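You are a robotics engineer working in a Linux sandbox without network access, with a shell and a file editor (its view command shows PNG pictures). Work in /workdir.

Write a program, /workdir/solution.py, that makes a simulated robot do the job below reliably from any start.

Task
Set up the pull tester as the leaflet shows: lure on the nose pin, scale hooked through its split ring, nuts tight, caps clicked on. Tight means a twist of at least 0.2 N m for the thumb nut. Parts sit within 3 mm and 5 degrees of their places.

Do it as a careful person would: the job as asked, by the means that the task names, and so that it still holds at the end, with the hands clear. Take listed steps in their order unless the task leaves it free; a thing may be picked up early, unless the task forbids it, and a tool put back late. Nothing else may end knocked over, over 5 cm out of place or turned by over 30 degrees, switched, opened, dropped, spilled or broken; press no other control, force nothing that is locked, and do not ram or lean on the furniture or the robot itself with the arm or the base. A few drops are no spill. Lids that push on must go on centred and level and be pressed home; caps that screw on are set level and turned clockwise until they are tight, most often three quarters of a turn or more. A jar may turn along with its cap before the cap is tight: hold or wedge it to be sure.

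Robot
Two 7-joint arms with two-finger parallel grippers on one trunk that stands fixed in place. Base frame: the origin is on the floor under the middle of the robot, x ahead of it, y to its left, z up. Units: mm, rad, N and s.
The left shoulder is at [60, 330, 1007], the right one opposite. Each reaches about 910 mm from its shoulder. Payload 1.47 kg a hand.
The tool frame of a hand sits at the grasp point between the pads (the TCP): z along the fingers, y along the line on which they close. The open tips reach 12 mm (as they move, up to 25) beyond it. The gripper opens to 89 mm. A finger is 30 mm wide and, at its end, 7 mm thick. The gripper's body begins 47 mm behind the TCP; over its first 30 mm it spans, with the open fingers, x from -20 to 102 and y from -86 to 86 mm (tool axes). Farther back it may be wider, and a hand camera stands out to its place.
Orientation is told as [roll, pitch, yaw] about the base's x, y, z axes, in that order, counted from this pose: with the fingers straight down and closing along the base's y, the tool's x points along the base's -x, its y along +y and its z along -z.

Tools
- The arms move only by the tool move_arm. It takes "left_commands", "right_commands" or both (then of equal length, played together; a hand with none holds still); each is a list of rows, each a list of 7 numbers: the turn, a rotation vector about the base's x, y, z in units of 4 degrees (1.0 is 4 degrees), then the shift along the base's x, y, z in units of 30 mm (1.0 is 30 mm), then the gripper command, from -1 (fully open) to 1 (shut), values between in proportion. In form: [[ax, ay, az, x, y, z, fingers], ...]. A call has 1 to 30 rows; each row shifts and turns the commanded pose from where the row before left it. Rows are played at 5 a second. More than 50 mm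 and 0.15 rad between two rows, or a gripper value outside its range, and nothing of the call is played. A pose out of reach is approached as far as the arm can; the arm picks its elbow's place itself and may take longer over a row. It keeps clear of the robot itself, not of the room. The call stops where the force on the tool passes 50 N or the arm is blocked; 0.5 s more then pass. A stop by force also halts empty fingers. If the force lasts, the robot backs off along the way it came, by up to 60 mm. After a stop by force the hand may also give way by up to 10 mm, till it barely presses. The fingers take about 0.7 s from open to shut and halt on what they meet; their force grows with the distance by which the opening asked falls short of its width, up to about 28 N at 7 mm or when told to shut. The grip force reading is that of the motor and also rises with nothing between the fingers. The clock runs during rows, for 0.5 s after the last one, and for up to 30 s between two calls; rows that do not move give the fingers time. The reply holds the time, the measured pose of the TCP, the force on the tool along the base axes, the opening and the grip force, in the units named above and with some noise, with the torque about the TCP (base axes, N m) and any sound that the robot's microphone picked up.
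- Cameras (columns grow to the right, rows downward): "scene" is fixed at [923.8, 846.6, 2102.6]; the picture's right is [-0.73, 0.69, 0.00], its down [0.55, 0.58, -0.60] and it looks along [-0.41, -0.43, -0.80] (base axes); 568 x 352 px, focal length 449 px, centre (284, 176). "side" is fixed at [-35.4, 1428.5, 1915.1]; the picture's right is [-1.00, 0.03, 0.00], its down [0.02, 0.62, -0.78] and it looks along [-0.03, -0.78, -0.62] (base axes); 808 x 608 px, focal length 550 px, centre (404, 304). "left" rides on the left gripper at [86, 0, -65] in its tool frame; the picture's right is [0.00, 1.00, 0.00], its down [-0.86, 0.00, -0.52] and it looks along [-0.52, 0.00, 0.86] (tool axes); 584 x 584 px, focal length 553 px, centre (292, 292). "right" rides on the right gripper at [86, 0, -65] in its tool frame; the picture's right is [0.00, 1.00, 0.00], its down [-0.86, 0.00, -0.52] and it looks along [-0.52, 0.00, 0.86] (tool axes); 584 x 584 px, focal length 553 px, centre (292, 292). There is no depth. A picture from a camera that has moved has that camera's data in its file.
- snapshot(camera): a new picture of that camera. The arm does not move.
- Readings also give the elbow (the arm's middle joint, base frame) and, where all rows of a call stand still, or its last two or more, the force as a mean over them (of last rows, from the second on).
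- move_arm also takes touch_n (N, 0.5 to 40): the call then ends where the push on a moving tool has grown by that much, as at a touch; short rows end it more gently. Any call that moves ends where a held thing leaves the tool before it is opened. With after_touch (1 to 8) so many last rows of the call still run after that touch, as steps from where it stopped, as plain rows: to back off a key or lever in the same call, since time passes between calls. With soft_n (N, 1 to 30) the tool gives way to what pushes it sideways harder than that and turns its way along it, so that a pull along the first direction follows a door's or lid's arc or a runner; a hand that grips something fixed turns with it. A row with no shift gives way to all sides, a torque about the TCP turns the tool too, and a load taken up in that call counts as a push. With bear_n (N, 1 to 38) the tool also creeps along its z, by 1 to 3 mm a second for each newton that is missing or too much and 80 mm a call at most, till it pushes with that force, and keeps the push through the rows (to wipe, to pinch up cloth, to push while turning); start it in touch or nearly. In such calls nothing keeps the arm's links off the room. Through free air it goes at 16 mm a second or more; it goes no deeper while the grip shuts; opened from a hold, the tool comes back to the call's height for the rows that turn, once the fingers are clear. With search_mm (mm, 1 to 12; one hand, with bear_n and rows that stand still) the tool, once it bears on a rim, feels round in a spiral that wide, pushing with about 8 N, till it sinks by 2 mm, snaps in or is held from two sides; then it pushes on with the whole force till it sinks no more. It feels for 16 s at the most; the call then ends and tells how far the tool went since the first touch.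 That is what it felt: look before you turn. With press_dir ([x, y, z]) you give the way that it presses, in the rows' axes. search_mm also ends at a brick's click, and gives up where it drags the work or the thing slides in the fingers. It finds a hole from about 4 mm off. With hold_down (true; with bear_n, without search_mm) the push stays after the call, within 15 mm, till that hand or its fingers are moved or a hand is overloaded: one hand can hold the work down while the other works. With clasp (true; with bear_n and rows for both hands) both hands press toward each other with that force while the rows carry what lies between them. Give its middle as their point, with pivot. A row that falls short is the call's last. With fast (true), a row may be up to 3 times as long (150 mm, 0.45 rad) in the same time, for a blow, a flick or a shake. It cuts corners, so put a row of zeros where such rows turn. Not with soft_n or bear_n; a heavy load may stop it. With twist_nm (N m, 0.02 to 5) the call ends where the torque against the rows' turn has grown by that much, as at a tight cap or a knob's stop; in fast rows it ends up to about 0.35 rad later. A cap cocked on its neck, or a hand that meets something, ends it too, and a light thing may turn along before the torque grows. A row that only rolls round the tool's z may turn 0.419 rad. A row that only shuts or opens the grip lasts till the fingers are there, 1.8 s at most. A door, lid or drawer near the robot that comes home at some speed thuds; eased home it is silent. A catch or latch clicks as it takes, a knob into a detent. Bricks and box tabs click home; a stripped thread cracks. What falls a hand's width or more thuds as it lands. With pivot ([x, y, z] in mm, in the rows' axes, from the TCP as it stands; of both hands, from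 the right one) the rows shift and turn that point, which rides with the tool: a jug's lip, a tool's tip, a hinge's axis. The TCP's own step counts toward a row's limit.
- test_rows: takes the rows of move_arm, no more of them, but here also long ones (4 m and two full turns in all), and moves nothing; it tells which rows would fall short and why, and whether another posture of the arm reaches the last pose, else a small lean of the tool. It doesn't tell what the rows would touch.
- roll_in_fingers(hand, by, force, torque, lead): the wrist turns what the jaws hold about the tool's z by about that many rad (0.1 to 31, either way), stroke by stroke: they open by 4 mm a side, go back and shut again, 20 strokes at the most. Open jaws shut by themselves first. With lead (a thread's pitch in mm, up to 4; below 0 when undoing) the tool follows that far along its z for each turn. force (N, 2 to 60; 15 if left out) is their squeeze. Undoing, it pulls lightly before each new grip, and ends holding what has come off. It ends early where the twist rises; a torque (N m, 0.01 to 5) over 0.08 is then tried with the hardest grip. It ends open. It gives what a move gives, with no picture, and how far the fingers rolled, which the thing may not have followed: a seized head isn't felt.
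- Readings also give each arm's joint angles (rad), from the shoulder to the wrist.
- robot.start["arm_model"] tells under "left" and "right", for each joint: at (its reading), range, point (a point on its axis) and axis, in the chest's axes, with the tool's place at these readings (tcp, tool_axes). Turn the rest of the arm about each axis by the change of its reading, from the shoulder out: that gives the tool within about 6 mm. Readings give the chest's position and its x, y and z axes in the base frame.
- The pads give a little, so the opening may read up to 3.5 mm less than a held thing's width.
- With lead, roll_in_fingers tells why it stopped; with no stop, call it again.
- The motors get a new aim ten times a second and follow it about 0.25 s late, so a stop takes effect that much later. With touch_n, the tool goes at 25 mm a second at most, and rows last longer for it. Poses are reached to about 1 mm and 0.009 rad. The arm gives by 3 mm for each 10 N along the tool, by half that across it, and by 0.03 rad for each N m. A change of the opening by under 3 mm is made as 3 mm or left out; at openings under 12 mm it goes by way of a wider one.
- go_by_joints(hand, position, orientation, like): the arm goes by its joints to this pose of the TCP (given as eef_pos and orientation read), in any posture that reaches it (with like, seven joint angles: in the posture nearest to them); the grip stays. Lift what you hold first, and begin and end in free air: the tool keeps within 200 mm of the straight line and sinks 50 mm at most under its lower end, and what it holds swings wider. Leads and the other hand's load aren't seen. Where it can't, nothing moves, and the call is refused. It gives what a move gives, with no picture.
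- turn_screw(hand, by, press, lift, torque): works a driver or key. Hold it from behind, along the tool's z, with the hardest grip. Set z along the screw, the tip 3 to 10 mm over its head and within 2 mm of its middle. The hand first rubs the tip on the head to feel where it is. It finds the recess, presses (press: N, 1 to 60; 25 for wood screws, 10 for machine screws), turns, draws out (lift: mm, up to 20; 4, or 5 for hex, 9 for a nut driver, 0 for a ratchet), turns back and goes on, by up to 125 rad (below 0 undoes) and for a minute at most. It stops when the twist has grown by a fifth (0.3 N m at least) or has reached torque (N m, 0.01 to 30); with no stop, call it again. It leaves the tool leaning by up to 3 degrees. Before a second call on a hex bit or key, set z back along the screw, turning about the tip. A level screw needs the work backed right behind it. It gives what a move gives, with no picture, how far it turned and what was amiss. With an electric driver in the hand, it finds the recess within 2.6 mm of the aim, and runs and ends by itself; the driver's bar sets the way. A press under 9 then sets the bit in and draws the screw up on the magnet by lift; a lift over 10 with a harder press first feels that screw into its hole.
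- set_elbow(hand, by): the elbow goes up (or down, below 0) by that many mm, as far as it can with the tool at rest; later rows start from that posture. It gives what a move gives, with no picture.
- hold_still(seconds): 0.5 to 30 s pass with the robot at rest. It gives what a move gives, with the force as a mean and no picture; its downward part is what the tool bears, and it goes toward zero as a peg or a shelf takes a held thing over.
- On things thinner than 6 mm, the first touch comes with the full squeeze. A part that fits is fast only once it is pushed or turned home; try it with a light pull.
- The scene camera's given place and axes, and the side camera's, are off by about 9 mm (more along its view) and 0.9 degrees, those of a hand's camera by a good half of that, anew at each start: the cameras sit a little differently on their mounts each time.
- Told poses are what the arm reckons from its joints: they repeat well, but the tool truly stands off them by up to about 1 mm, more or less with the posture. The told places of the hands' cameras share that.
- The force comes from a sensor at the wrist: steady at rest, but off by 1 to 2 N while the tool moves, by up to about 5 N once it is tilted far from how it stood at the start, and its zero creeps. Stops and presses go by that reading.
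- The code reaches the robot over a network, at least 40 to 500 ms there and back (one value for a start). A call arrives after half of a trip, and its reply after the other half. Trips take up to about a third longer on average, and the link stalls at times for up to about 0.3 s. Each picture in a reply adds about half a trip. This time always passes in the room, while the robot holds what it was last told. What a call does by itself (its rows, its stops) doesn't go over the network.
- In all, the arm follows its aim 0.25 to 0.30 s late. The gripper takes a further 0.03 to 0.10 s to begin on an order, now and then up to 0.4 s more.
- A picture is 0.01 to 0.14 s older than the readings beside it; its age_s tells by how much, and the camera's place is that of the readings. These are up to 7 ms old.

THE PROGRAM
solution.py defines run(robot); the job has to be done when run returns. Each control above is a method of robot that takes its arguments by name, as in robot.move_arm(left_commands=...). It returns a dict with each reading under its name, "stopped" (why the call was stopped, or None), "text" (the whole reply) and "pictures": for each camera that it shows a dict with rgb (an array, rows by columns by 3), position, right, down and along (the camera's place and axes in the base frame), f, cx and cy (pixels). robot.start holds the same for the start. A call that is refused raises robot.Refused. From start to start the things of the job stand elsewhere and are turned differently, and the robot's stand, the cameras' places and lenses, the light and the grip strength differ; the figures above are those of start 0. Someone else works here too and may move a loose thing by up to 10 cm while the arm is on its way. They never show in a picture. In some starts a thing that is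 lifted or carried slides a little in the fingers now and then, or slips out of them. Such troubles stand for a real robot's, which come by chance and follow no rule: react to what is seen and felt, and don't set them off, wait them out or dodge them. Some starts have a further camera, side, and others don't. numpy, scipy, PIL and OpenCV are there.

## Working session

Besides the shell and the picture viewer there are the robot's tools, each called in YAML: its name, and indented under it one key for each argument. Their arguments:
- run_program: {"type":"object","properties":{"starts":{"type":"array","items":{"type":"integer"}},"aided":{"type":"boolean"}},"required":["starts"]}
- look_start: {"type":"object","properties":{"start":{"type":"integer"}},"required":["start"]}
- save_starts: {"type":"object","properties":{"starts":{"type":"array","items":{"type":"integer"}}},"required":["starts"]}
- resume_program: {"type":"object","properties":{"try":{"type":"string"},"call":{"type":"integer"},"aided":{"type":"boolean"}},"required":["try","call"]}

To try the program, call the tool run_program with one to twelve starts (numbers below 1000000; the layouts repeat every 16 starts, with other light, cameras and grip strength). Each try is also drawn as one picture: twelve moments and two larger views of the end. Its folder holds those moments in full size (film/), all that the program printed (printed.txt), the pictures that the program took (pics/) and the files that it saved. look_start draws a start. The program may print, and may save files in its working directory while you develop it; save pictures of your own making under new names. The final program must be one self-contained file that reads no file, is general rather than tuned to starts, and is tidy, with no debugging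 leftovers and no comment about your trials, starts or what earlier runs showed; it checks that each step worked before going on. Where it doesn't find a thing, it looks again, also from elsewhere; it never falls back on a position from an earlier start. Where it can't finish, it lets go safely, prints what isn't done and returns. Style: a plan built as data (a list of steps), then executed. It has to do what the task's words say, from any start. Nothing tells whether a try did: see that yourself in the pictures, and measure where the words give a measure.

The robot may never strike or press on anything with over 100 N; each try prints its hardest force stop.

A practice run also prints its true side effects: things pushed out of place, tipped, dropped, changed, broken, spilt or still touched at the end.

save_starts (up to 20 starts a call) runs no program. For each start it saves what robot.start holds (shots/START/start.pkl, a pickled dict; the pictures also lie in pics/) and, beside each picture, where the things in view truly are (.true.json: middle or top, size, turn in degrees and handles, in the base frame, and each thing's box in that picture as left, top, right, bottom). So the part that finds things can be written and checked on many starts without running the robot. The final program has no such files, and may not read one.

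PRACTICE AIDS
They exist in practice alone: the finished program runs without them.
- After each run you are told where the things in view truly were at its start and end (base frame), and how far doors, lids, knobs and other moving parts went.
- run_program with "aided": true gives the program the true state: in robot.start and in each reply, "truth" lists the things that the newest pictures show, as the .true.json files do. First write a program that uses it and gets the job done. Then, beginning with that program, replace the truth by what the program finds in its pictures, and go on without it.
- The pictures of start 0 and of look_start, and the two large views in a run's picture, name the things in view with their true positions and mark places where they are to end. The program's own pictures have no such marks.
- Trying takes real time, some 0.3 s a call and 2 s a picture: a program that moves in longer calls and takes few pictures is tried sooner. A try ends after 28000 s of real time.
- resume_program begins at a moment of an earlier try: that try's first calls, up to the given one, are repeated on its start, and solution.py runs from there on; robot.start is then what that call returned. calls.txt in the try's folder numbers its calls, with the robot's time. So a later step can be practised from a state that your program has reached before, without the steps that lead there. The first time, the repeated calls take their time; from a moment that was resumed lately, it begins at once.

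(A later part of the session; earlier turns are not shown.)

View /tmp/o.png

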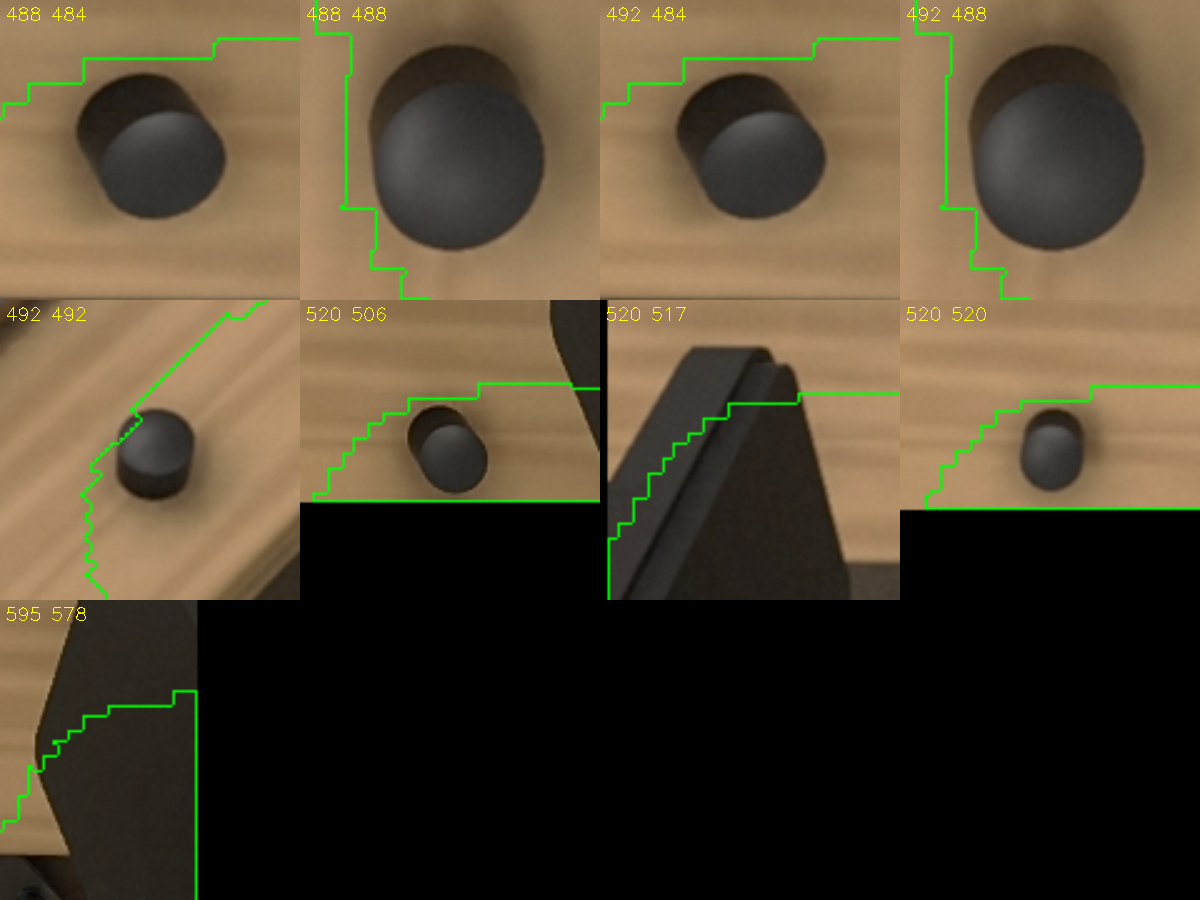

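```bash
cd /workdir; wc -l src/*.py; cat src/g_job.py
```

```text
   273 src/a_geom.py
    62 src/b2_hand.py
   200 src/b_parts.py
   205 src/c_vision.py
   421 src/d_search.py
   193 src/e_arm.py
   283 src/f_plan.py
   506 src/g_job.py
  2143 total


# ---------------------------------------------------------------------------
# The job
# ---------------------------------------------------------------------------

class Step:
    """One picture of the leaflet: a part, and its place in the bed's frame.

    entry: how high over its place the part can first touch what it goes onto;
    feel: whether it is felt into its holes;
    lead_in: (shift along y, height over the entry, tilt about x) for a part that goes in with one corner first;
    onto: the earlier steps whose parts a mishap may put out of place before this one is on;
    mates: (earlier step, point) pairs, for a part that goes onto others, however those have come to sit;
    rest: how far above its place it may come to rest, till it is screwed down (by `thread` mm) or pressed home;
    glide: how far above its place it may be let go, to glide down by itself."""

    def __init__(self, name, kind, place, turn=0.0, entry=0.0, feel=True, lead_in=((0, 1.5, 0), (0, -3, 0)),
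                 onto=(), mates=(), rest=0.0, thread=0.0, glide=0.0):
        self.name, self.kind, self.place = name, kind, pose(place, rot(turn * EZ))
        self.entry, self.feel, self.lead_in, self.onto, self.mates = entry, feel, lead_in, onto, mates
        self.rest, self.thread, self.glide, self.clicks = rest, thread, glide, rest > 0 and not thread

    def way(self, side):
        """The last stretch of the part's way, as poses in the frame of its place, each with a pace."""
        lead_in = [(pose((0, side * y, self.entry + z), rot(side * tilt * EX)), SLOW) for y, z, tilt in self.lead_in]
        nearly, home = pose(min(self.thread + 3, self.entry - 3) * EZ), pose((self.thread - 1.5) * EZ)
        return [*lead_in, (nearly, STEADY), (home, SLOW)]


CORNER_FIRST = ((2.5, 6, 0.12), (2.5, 0, 0.12), (-2, 0, 0.12), (-2, -5, 0), (0, -10, 0))
PLAN = [
    Step('cradle', CRADLE, (0, STUD_Y, 0), entry=50),
    Step('lure', LURE, (0, 104, 21), entry=9, feel=False),
    Step('bridge', BRIDGE, (0, STUD_Y, 12), entry=38, onto=['lure']),
    Step('far nut', NUT, (STUD_X, STUD_Y, 38), entry=12, rest=8, thread=6.4),
    Step('near nut', NUT, (-STUD_X, STUD_Y, 38), entry=12, rest=8, thread=6.4),
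    Step('lever', LEVER, PIVOT, turn=0.015, entry=21.5),
    Step('pivot cap', PIVOT_CAP, (*PIVOT[:2], 12), entry=10, rest=5),
    Step('scale', SCALE, (0, -51, 18.2), entry=17, feel=False, onto=['lever']),
    Step('peg cap', PEG_CAP, (0, -130.45, 31), entry=11, rest=5,
         onto=['lever', 'scale'], mates=[('lever', (PEG_X, 0, 0))]),
    Step('left post', POST, (SOCKET_X, SOCKET_YS[0] + 0.3, 0), entry=13),
    Step('right post', POST, (SOCKET_X, SOCKET_YS[1] - 0.3, 0), turn=PI, entry=13),
    Step('guard', GUARD, (SOCKET_X, 22, 14), entry=46, feel=False, lead_in=CORNER_FIRST, glide=16,
         onto=['left post', 'right post'], mates=[('left post', (0, -4, 0)), ('right post', (0, -4, 0))]),
]
STEPS = {step.name: step for step in PLAN}
PLAN += [STEPS['lever'], STEPS['scale']]        # these two can still shift, so they get a last look
SEARCH_ORDER = (CRADLE, SCALE, LEVER, BRIDGE, LURE, GUARD, POST, NUT, PEG_CAP, PIVOT_CAP)
SWEEPS = [np.array(shift, float) for shift in ((0, 0, 0), (-50, 70, -30), (30, -70, -60))]
TRIES = 25


class Job:
    def __init__(self, robot):
        readings = dict(robot.start)
        self.arms = [Arm(robot, name, readings) for name in ('left', 'right')]
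        self.troubles = (Setback, robot.Refused)
        self.room, self.parts = None, {}
        self.fitted = set()         # the steps that have been seen done
        self.bed_lost = False       # whether a view has not shown the bed where it was taken to be
        self.unseen = []            # the kinds of part that the last sweep did not find
        self.random = np.random.default_rng(0)

    # -- looking

    def ground(self, without=None):
        return Ground(self.room.table, self.room.without(without)) if self.room else Ground(TABLE_HEIGHT, [])

    def use(self, arm):
        for other in self.arms:
            if other is not arm:
                other.park(self.ground())
        return arm

    def view_from(self, arm, T):
        if arm.opening < WIDEST:
            arm.fingers(WIDEST)
        self.use(arm).travel(T, self.ground())
        return arm.look()

    def sweep(self, shift):
        """Pictures of the whole table from above."""
        views = []
        for arm in self.arms:
            for x, y in ((620, 490), (700, 350), (620, 210), (700, 70)):
                eye = np.array([x, y * arm.side, TABLE_HEIGHT + 450]) + shift
                T = facing(eye, eye + (15, 0.1 * eye[1], -450), EX)
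                if np.isfinite(arm.strain(T)):
                    views.append(self.view_from(arm, T))
        return views

    def close_views(self, target, distance, count, taken=(), arms=None, rolled=0.0, without=None):
        views, grounds = list(taken), (self.ground(), self.ground(without))
        face = without.T[:3, 0] if without and without.kind.sheet else EZ
        for _ in range(count):
            arm, T = choose_view(arms or self.arms, target, distance, *grounds, views, rolled, face)
            views.append(self.view_from(arm, T))
        return views

    def survey(self):
        """Finds board, bed and leaflet, learns how the hands' cameras sit, and finds the parts."""
        views = []
        for shift in SWEEPS:
            views += self.sweep(shift)
            found = find_board(views)
            if found is not None:
                break
        else:
            raise Setback('the board is not to be seen')
        board, bed = Thing(BOARD, found), Thing(BED, found @ pose(BED_ON_BOARD))
        calibrate(views, [board, bed], ROUGH[:2], 1)
        for arm in self.arms:
            arm.lens.grey = board_grey([view for view in views if view.lens is arm.lens], board, bed)
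        self.room = Room(board, bed)
        self.room.add_leaflet(views)
        close = []
        for arm in self.arms[::-1]:
            close += self.close_views(apply(bed.T, (0, 70 * arm.side, 5)), 245, 4, arms=[arm], rolled=3)
        calibrate(views + close, [board, bed], ROUGH + FINE, 6)
        self.room.level()
        colour_odds.cache_clear()
        self.room.chart_table(views)
        self.gather(views)

    def missing(self):
        kinds = [step.kind for step in STEPS.values()]
        for thing in self.room.things:
            if thing.kind in kinds:
                kinds.remove(thing.kind)
        return sorted(kinds, key=SEARCH_ORDER.index)

    def gather(self, views, middle=WORKSPACE[0], half=WORKSPACE[1], phantoms=()):
        """Adds the missing parts that these views show, but none where a phantom was taken for one."""
        for kind in self.missing():
            thing = Search(kind, views, self.room, self.room.things + list(phantoms)).find(middle, half)
            if thing:
                self.room.things.append(thing)

    def fit_bed(self, views, T):
        """Fits the bed from this pose on; tells how much of its edges the views then bear out, and how much is due."""
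        room = self.room
        room.move_bed(shifted(T, (room.table + BOARD_THICKNESS + BED_THICKNESS - T[2, 3]) * EZ))
        for _ in range(8):
            before = room.bed.T
            fit(views, {room.bed: [0.8, 0.8, 0.1, 1e-4, 1e-4, 0.005]}, room.things, ROUGH + FINE)
            room.move_bed(room.bed.T)
            if norm(offset(before, room.bed.T) * (1, 1, 1, 0, 0, 150)) < 1:
                break
        return support(views, room.bed, room.things)

    def refit_bed(self, views):
        """Follows the bed, which stands loose, and the parts on it."""
        bed, start = self.room.bed, self.room.bed.T
        if np.mean([view.inside(view.project(apply(bed.T, bed.shape.skin))).mean() for view in views]) < 0.1:
            return
        borne, due = self.fit_bed(views, start)
        if borne < 0.47 * due - 4:      # it may have caught on the wrong edges
            fits = [(borne + 0.06 * due, due, bed.T)]
            fits += [(*self.fit_bed(views, shifted(start, 5 * way)), bed.T) for way in (EX, -EX, EY, -EY)]
            borne, due, best = max(fits, key=lambda found: found[0] / (found[1] + 15))
            self.room.move_bed(best)
            self.bed_lost |= borne < 0.43 * due - 12

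    def find_bed(self):
        """Seeks the bed anew, round the place where it was."""
        views, room = self.sweep(SWEEPS[0]), self.room
        starts = shifted(room.bed.T, [(x, y, 0) for x, y in itertools.product((-60, 0, 60), repeat=2)])
        found = Search(BED, views, room, [room.board]).climb(starts, 20, 0.1, 0, 12)[0]
        room.move_bed(found)
        self.refit_bed(views)
        self.bed_lost = False

    def refit(self, thing, views, middle, half):
        """Brings a part's pose up to date, and tells whether the views show it."""
        level = math.inf if thing.home is None else thing.home[2, 3] + 1
        search = Search(thing.kind, views, self.room, self.room.without(thing), level)
        found = search.find(middle, half, [thing.T] if search.weigh(thing.T)[2] > 0.3 else [])
        if found:
            thing.T, thing.views = found.T, views
        return bool(found)

    def inspect(self, thing):
        """Looks closely at a part and at what lies round it; a part that is no longer there is forgotten."""
        middle, distance = thing.middle, max(205, 2.5 * norm(thing.shape.hull - thing.kind.middle).max())
        views = self.close_views(middle, distance, 2, without=thing)
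        self.refit_bed(views)
        if self.bed_lost:
            self.find_bed()
        if not self.refit(thing, views, middle, (50, 50)):
            views = self.close_views(middle, 330, 1, views, without=thing)
            if not self.refit(thing, views, middle, (150, 150)):
                self.room.things.remove(thing)
            return False
        for other in self.room.loose():
            if other is not thing and norm(other.middle - middle) < 130 + other.shape.radius:
                self.recheck(other, views)
        self.gather(views, middle, (170, 170))
        return norm(thing.middle - middle) < 45

    def recheck(self, thing, views):
        """Forgets a part if these views show its spot, and not the part."""
        search = Search(thing.kind, views, self.room, self.room.without(thing))
        if search.weigh(thing.T)[2] > 0.7:
            again = search.sharpen(thing.T, ROUGH + FINE, thing.kind.leaning(thing.T) < 0.04)
            if not search.likely(again):
                self.room.things.remove(thing)
            elif not thing.views:
                thing.T = again.T

    def locate(self, step):
        """The part for this step, seen closely just now."""
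        sweeps, phantoms = SWEEPS[1:] + SWEEPS, []
        for _ in range(12):
            if self.parts.get(step.name) not in self.room.things:
                goal = apply(self.room.bed.T, step.place[:3, 3])
                self.parts[step.name] = min((thing for thing in self.room.loose() if thing.kind is step.kind),
                                            key=lambda thing: norm(thing.middle - goal), default=None)
            thing = self.parts[step.name]
            if sweeps and (not thing or any(kind not in self.unseen for kind in self.missing())):
                self.gather(self.sweep(sweeps.pop(0)), phantoms=phantoms[1:])
                self.unseen = self.missing()
            elif thing and self.inspect(thing):
                return thing
            elif thing and thing not in self.room.things:
                phantoms.append(thing)
        raise Impasse(f'the {step.kind.name} is not to be found')

    def check_load(self, arm):
        """Sees how the part sits in the fingers, and returns that view."""
        view, thing = arm.look(), arm.held
        thing.T = view.tool @ arm.grip
        thing.T = find_in_hand(view, thing, self.room.without(thing))
        arm.grip = inv(view.tool) @ thing.T
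        thing.T = arm.T @ arm.grip
        return view

    # -- places

    def place(self, step, T=None):
        """Where the part is to end; of its turns that are all the same, the one nearest to T."""
        goal = self.room.bed.T @ step.place
        if step.mates:
            meant = np.array([apply(self.room.bed.T @ STEPS[name].place, point) for name, point in step.mates])
            actual = np.array([apply(self.parts[name].T, point) for name, point in step.mates])
            if len(meant) > 1:
                goal = turned(goal, swing(meant[1] - meant[0], actual[1] - actual[0]) * EZ, goal[:3, 3])
            goal = shifted(goal, (actual - meant).mean(0) * (1, 1, 0))
        if T is None:
            return goal
        if step.kind.round:
            D = inv(goal) @ T
            return goal @ pose(R=rot(math.atan2(D[1, 0] - D[0, 1], D[0, 0] + D[1, 1]) * EZ))
        return max(goal @ step.kind.spins, key=lambda spun: (spun * T)[:3, :3].sum())

    def sits(self, thing, step, proud=0.0, slack=1.0, aside=0.0):
        """Whether the part is in its place, or at most so many mm above it and beside it."""
        goal, centre = self.place(step, thing.T), (thing.shape.hull.max(0) + thing.shape.hull.min(0)) / 2
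        shift = apply(thing.T, centre) - apply(goal, centre)
        turn = offset(goal, thing.T)[3:] * ((1, 0.4, 1) if thing.kind is LURE else 1)
        return (norm(shift[:2]) < 2.3 * slack + aside and -4 < shift[2] < proud + 1.5 * slack
                and norm(turn) < 0.07 * slack)

    # -- handling

    def rise(self, arm):
        clear = shifted(arm.T, 25 * (EZ if arm.held else approach(arm.T)))
        arm.move((clear, STEADY), (arm.above(clear, self.room.table), QUICK / 2))

    def descend(self, arm, T, height):
        """Goes over a pose of the tool and down to this height above it, or as far as open fingers have room."""
        hover, ground = arm.raised(T, height), self.ground(arm.held)
        if not arm.held:
            hover = arm.raised(hover, max(0, 8 - ground.gap(apply(hover, np.vstack(hand_points(0, WIDEST))), 6)))
        self.use(arm).travel(arm.above(hover, self.room.table), ground)
        arm.move((hover, QUICK), touch_n=6)

    def pick(self, thing, carry):
        arm, thing.T = carry.arm, carry.start
        relative = inv(carry.start) @ carry.tool
        tips = apply(carry.tool, hand_outline(carry.width, carry.width)[:16])[:, 2].min()
        self.descend(arm, shifted(carry.tool, 20 * approach(carry.tool)),
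                     max(apply(thing.T, thing.shape.hull)[:, 2].max() - tips, 10))
        view = arm.look()
        if not confirm(thing, view, self.room):
            raise Setback(f'the {thing.kind.name} is no longer where it was')
        tool = thing.T @ relative
        if np.ptp(apply(thing.T, thing.shape.hull)[:, 2]) < 5:
            tool = shifted(tool, -EZ)       # so that the fingertips brush the ground as they shut
        arm.fingers(carry.width + 2 * SLACK)
        arm.follow([(shifted(tool, 20 * approach(tool)), STEADY), (shifted(tool, 4 * approach(tool)), STEADY),
                    (tool, SLOW)], touch_n=5)
        if norm(arm.T[:3, 3] - tool[:3, 3]) > 2.5:
            raise Miss(f'the fingers did not get round the {thing.kind.name}')
        arm.fingers(0)
        if not -4 < arm.read('gripper_width') - carry.width < 2.5:
            arm.fingers(carry.width + 2 * SLACK)
            raise Miss(f'the fingers did not close on the {thing.kind.name}')
        slid = offset(np.eye(4), inv(arm.T) @ thing.T @ carry.grasp) * (1, 0, 1, 0, 1, 0)
        arm.held, arm.grip = thing, stepped(np.eye(4), slid) @ inv(carry.grasp)

    def let_go(self, arm, width):
        arm.held = None
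        arm.fingers(width + 2 * SLACK)

    def set_down(self, arm, T):
        self.descend(arm, T @ inv(arm.grip), 20)
        self.check_load(arm)
        tool = T @ inv(arm.grip)
        arm.follow([(shifted(tool, 15 * EZ), STEADY), (shifted(tool, 4 * EZ), STEADY), (shifted(tool, -3 * EZ), SLOW)],
                   touch_n=3)
        if arm.T[2, 3] > tool[2, 3] + 6:
            raise Setback(f'something lies where the {arm.held.kind.name} was to be set down')

    def insert(self, arm, step, place, tool, side):
        """Takes the held part down to this place. Where it comes to bear on a rim, the hand feels for the way in."""
        way = step.way(side)
        arm.follow([(place @ T @ inv(place) @ tool, pace) for T, pace in way], touch_n=4)
        if step.feel and arm.T[2, 3] > tool[2, 3] + step.entry - 4:
            arm.stay(3, bear_n=8, search_mm=4, press_dir=[0, 0, -1])
            found = (arm.held.T - place)[:3, 3]
            home = shifted(tool, found * (1, 1, 0) + way[-1][0][:3, 3])
            arm.follow([(shifted(tool, found), SLOW), (home, SLOW)], touch_n=4)
        arm.stay()

    def seat(self, arm, step, end):
        thing = arm.held
        self.descend(arm, end @ inv(arm.grip), step.entry + 8)
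        for attempt in range(4):
            self.refit_bed([self.check_load(arm)])
            if self.bed_lost:
                raise Setback('the bed is no longer where it was')
            aside = 0.5 * attempt * self.random.normal(size=3) * (1, 1, 0)
            place, tool = (shifted(T, aside) for T in (self.place(step), self.place(step, thing.T) @ inv(arm.grip)))
            far_off = norm(arm.T[:2, 3] - tool[:2, 3]) > 5
            arm.move((shifted(tool, (step.entry + 5) * EZ), STEADY), touch_n=6)
            if far_off:
                continue
            self.insert(arm, step, place, tool, (-1) ** attempt)
            self.refit_bed([self.check_load(arm)])
            if arm.snapped or self.sits(thing, step, step.rest + step.glide, 1.4, 4 * step.feel):
                if step.clicks and not arm.snapped:
                    arm.follow([(shifted(arm.T, -14 * EZ), SLOW)], touch_n=20)
                return
            arm.move((shifted(arm.T, (tool[2, 3] + step.entry + 8 - arm.T[2, 3]) * EZ), STEADY))
        self.bed_lost = True
        raise Setback(f'the {step.name} does not go into its place')

    def plan(self, thing, step, doubt, focuses):
        """A carry toward the part's place; the more doubt there is, the more it may differ from the last one."""
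        grasps = Grasps(step.kind)
        goal = Station(self.arms, step.kind, self.place(step), self.ground(thing), step.entry + 8)
        return plan_carry(self.arms, thing, goal, self.room, norm(grasps.spot[:, :2]) / 12 * step.feel,
                          doubt * self.random.random((len(self.arms), len(grasps.T))),
                          [focus + doubt * self.random.normal(size=2) * (15, 50) for focus in focuses])

    def bring(self, thing, step, doubt):
        """Carries the part to its place, or to the next stopover on the way there."""
        carry = self.plan(thing, step, doubt, FOCUSES)
        arm, arm.snapped = carry.arm, False
        try:
            self.pick(thing, carry)
            self.rise(arm)
            if carry.last:
                self.seat(arm, step, carry.end)
            else:
                self.set_down(arm, carry.end)
        except self.troubles:
            self.put_back(arm, carry.start)
            raise
        finally:
            self.let_go(arm, carry.width)
            self.rise(arm)
            thing.caught = step.clicks and arm.snapped

    def put_back(self, arm, T):
        """Sets down what the hand holds where it came from, or failing that, on what is under it."""
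        try:
            if arm.held:
                self.rise(arm)
                self.set_down(arm, T)
        except self.troubles:
            if arm.held:
                arm.follow([(shifted(arm.T, (self.room.table - arm.T[2, 3]) * EZ), STEADY)], touch_n=4)

    def slide(self, thing, step, doubt):
        """Puts a fitted part that has shifted back in its place, without lifting it."""
        carry = self.plan(thing, step, doubt, [])
        arm = carry.arm
        try:
            self.pick(thing, carry)
            tool = self.place(step, thing.T) @ inv(arm.grip)
            arm.follow([(shifted(tool, (arm.T[2, 3] - tool[2, 3]) * EZ), SLOW)], touch_n=4)
        finally:
            self.let_go(arm, carry.width)
            self.rise(arm)

    def shove(self, thing):
        """Moves a part that can't be gripped where it lies out into the open."""
        arm, (first, last), drags = choose_shove(self.arms, thing, self.room, self.random)
        self.descend(arm, first, 45)
        try:
            arm.fingers(0)
            arm.follow([(shifted(first, 4 * EZ), STEADY), (shifted(first, -5 * drags * EZ), SLOW)], touch_n=4)
            last = shifted(last, (arm.T[2, 3] - first[2, 3]) * EZ)
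            if drags:
                arm.follow([(arm.T, SLOW)] * 4 + [(last, 2 * SLOW)], bear_n=5, press_dir=[0, 0, -1])
            else:
                arm.follow([(last, STEADY)], touch_n=5)
        finally:
            self.rise(arm)

    def screw(self, nut, step):
        """Turns the nut down till it resists or should be down, pulls it tight, and measures the twist it bears."""
        place = self.place(step)
        twister = Twister(self.arms, place, self.ground(nut))
        arm, turned_by = twister.arm, 0
        due = (nut.T[2, 3] - place[2, 3] + 1) / PITCH * 2 * PI
        self.descend(arm, twister.tool(0), 35)
        try:
            arm.fingers(twister.width + 2 * SLACK)
            arm.move((twister.tool(0), STEADY), touch_n=6)
            nut.caught = True
            while turned_by < (step.thread / PITCH + 4) * 2 * PI:
                angle, resisted = twister.stroke(twister.span, TIGHT)
                turned_by += max(angle, 1.5)
                if resisted or turned_by > due:
                    twister.stroke(1.6, 2 * TIGHT)
                    if twister.test() > TIGHT:
                        nut.fast = True
                        return
                    due = turned_by + 2 * PI
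            raise Setback(f'the {step.name} does not get tight')
        finally:
            self.let_go(arm, twister.width)
            self.rise(arm)

    def press(self, cap, step):
        """Pushes a cap home with the ends of the shut fingers. One that takes two pushes silently was home before."""
        top = apply(cap.T, cap.shape.hull[:, 2].max() * EZ)
        cost, arm, (tool,) = rate_pushes(self.arms, top[None], [self.ground(cap)])
        if np.isinf(cost):
            raise Setback(f'no hand can press the {step.name}')
        self.descend(arm, tool, 20)
        try:
            arm.snapped = False
            arm.fingers(0)
            arm.follow([(shifted(tool, 4 * EZ), STEADY), (shifted(tool, -6 * EZ), SLOW)], touch_n=4)
            arm.stay(12, bear_n=26, press_dir=[0, 0, -1])
        finally:
            self.rise(arm)
        cap.caught, cap.fast = True, arm.snapped or cap.caught

    def carry_out(self, step):
        """Looks at the step's part and does the next thing that it needs, till a look shows that it needs nothing."""
        doubt, misses, shaken = 0, 0, False
        for _ in range(TRIES):
            try:
                thing = self.locate(step)
                if norm(thing.middle - apply(self.place(step), step.kind.middle)) > 15:
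                    thing.home, thing.caught, thing.fast = None, False, False
                if thing.caught or self.sits(thing, step, step.rest):
                    if thing.fast or not step.rest:
                        thing.home = inv(self.room.bed.T) @ thing.T
                        self.fitted.add(step.name)
                        return
                    (self.press if step.clicks else self.screw)(thing, step)
                elif step.name in self.fitted and self.sits(thing, step, slack=6):
                    self.slide(thing, step, doubt)
                elif shaken and step.onto:
                    for name in step.onto:
                        self.carry_out(STEPS[name])
                elif misses == 2:
                    self.shove(thing)
                else:
                    thing.home = None
                    self.bring(thing, step, doubt)
                misses, shaken = 0, False
            except self.troubles as trouble:
                print(f'{step.name}: {trouble}')
                doubt = min(doubt + (not isinstance(trouble, Slip)), 3)
                misses = misses + 1 if isinstance(trouble, Miss) else 0
                shaken = not misses
        raise Impasse(f'the {step.name} could not be fitted')

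    def finish(self):
        """Takes the hands away."""
        for arm in self.arms:
            try:
                arm.park(self.ground())
            except self.troubles as trouble:
                print(f'The {arm.name} hand is not parked: {trouble}')


def run(robot):
    job, left = Job(robot), list(PLAN)
    try:
        job.survey()
        while left:
            job.carry_out(left[0])
            left.pop(0)
    except (Impasse, *job.troubles) as reason:
        print(f'Stopped: {reason}.')
    job.finish()
    print('Not done: ' + ', '.join(step.name for step in left) if left else 'The pull tester is set up.')
```

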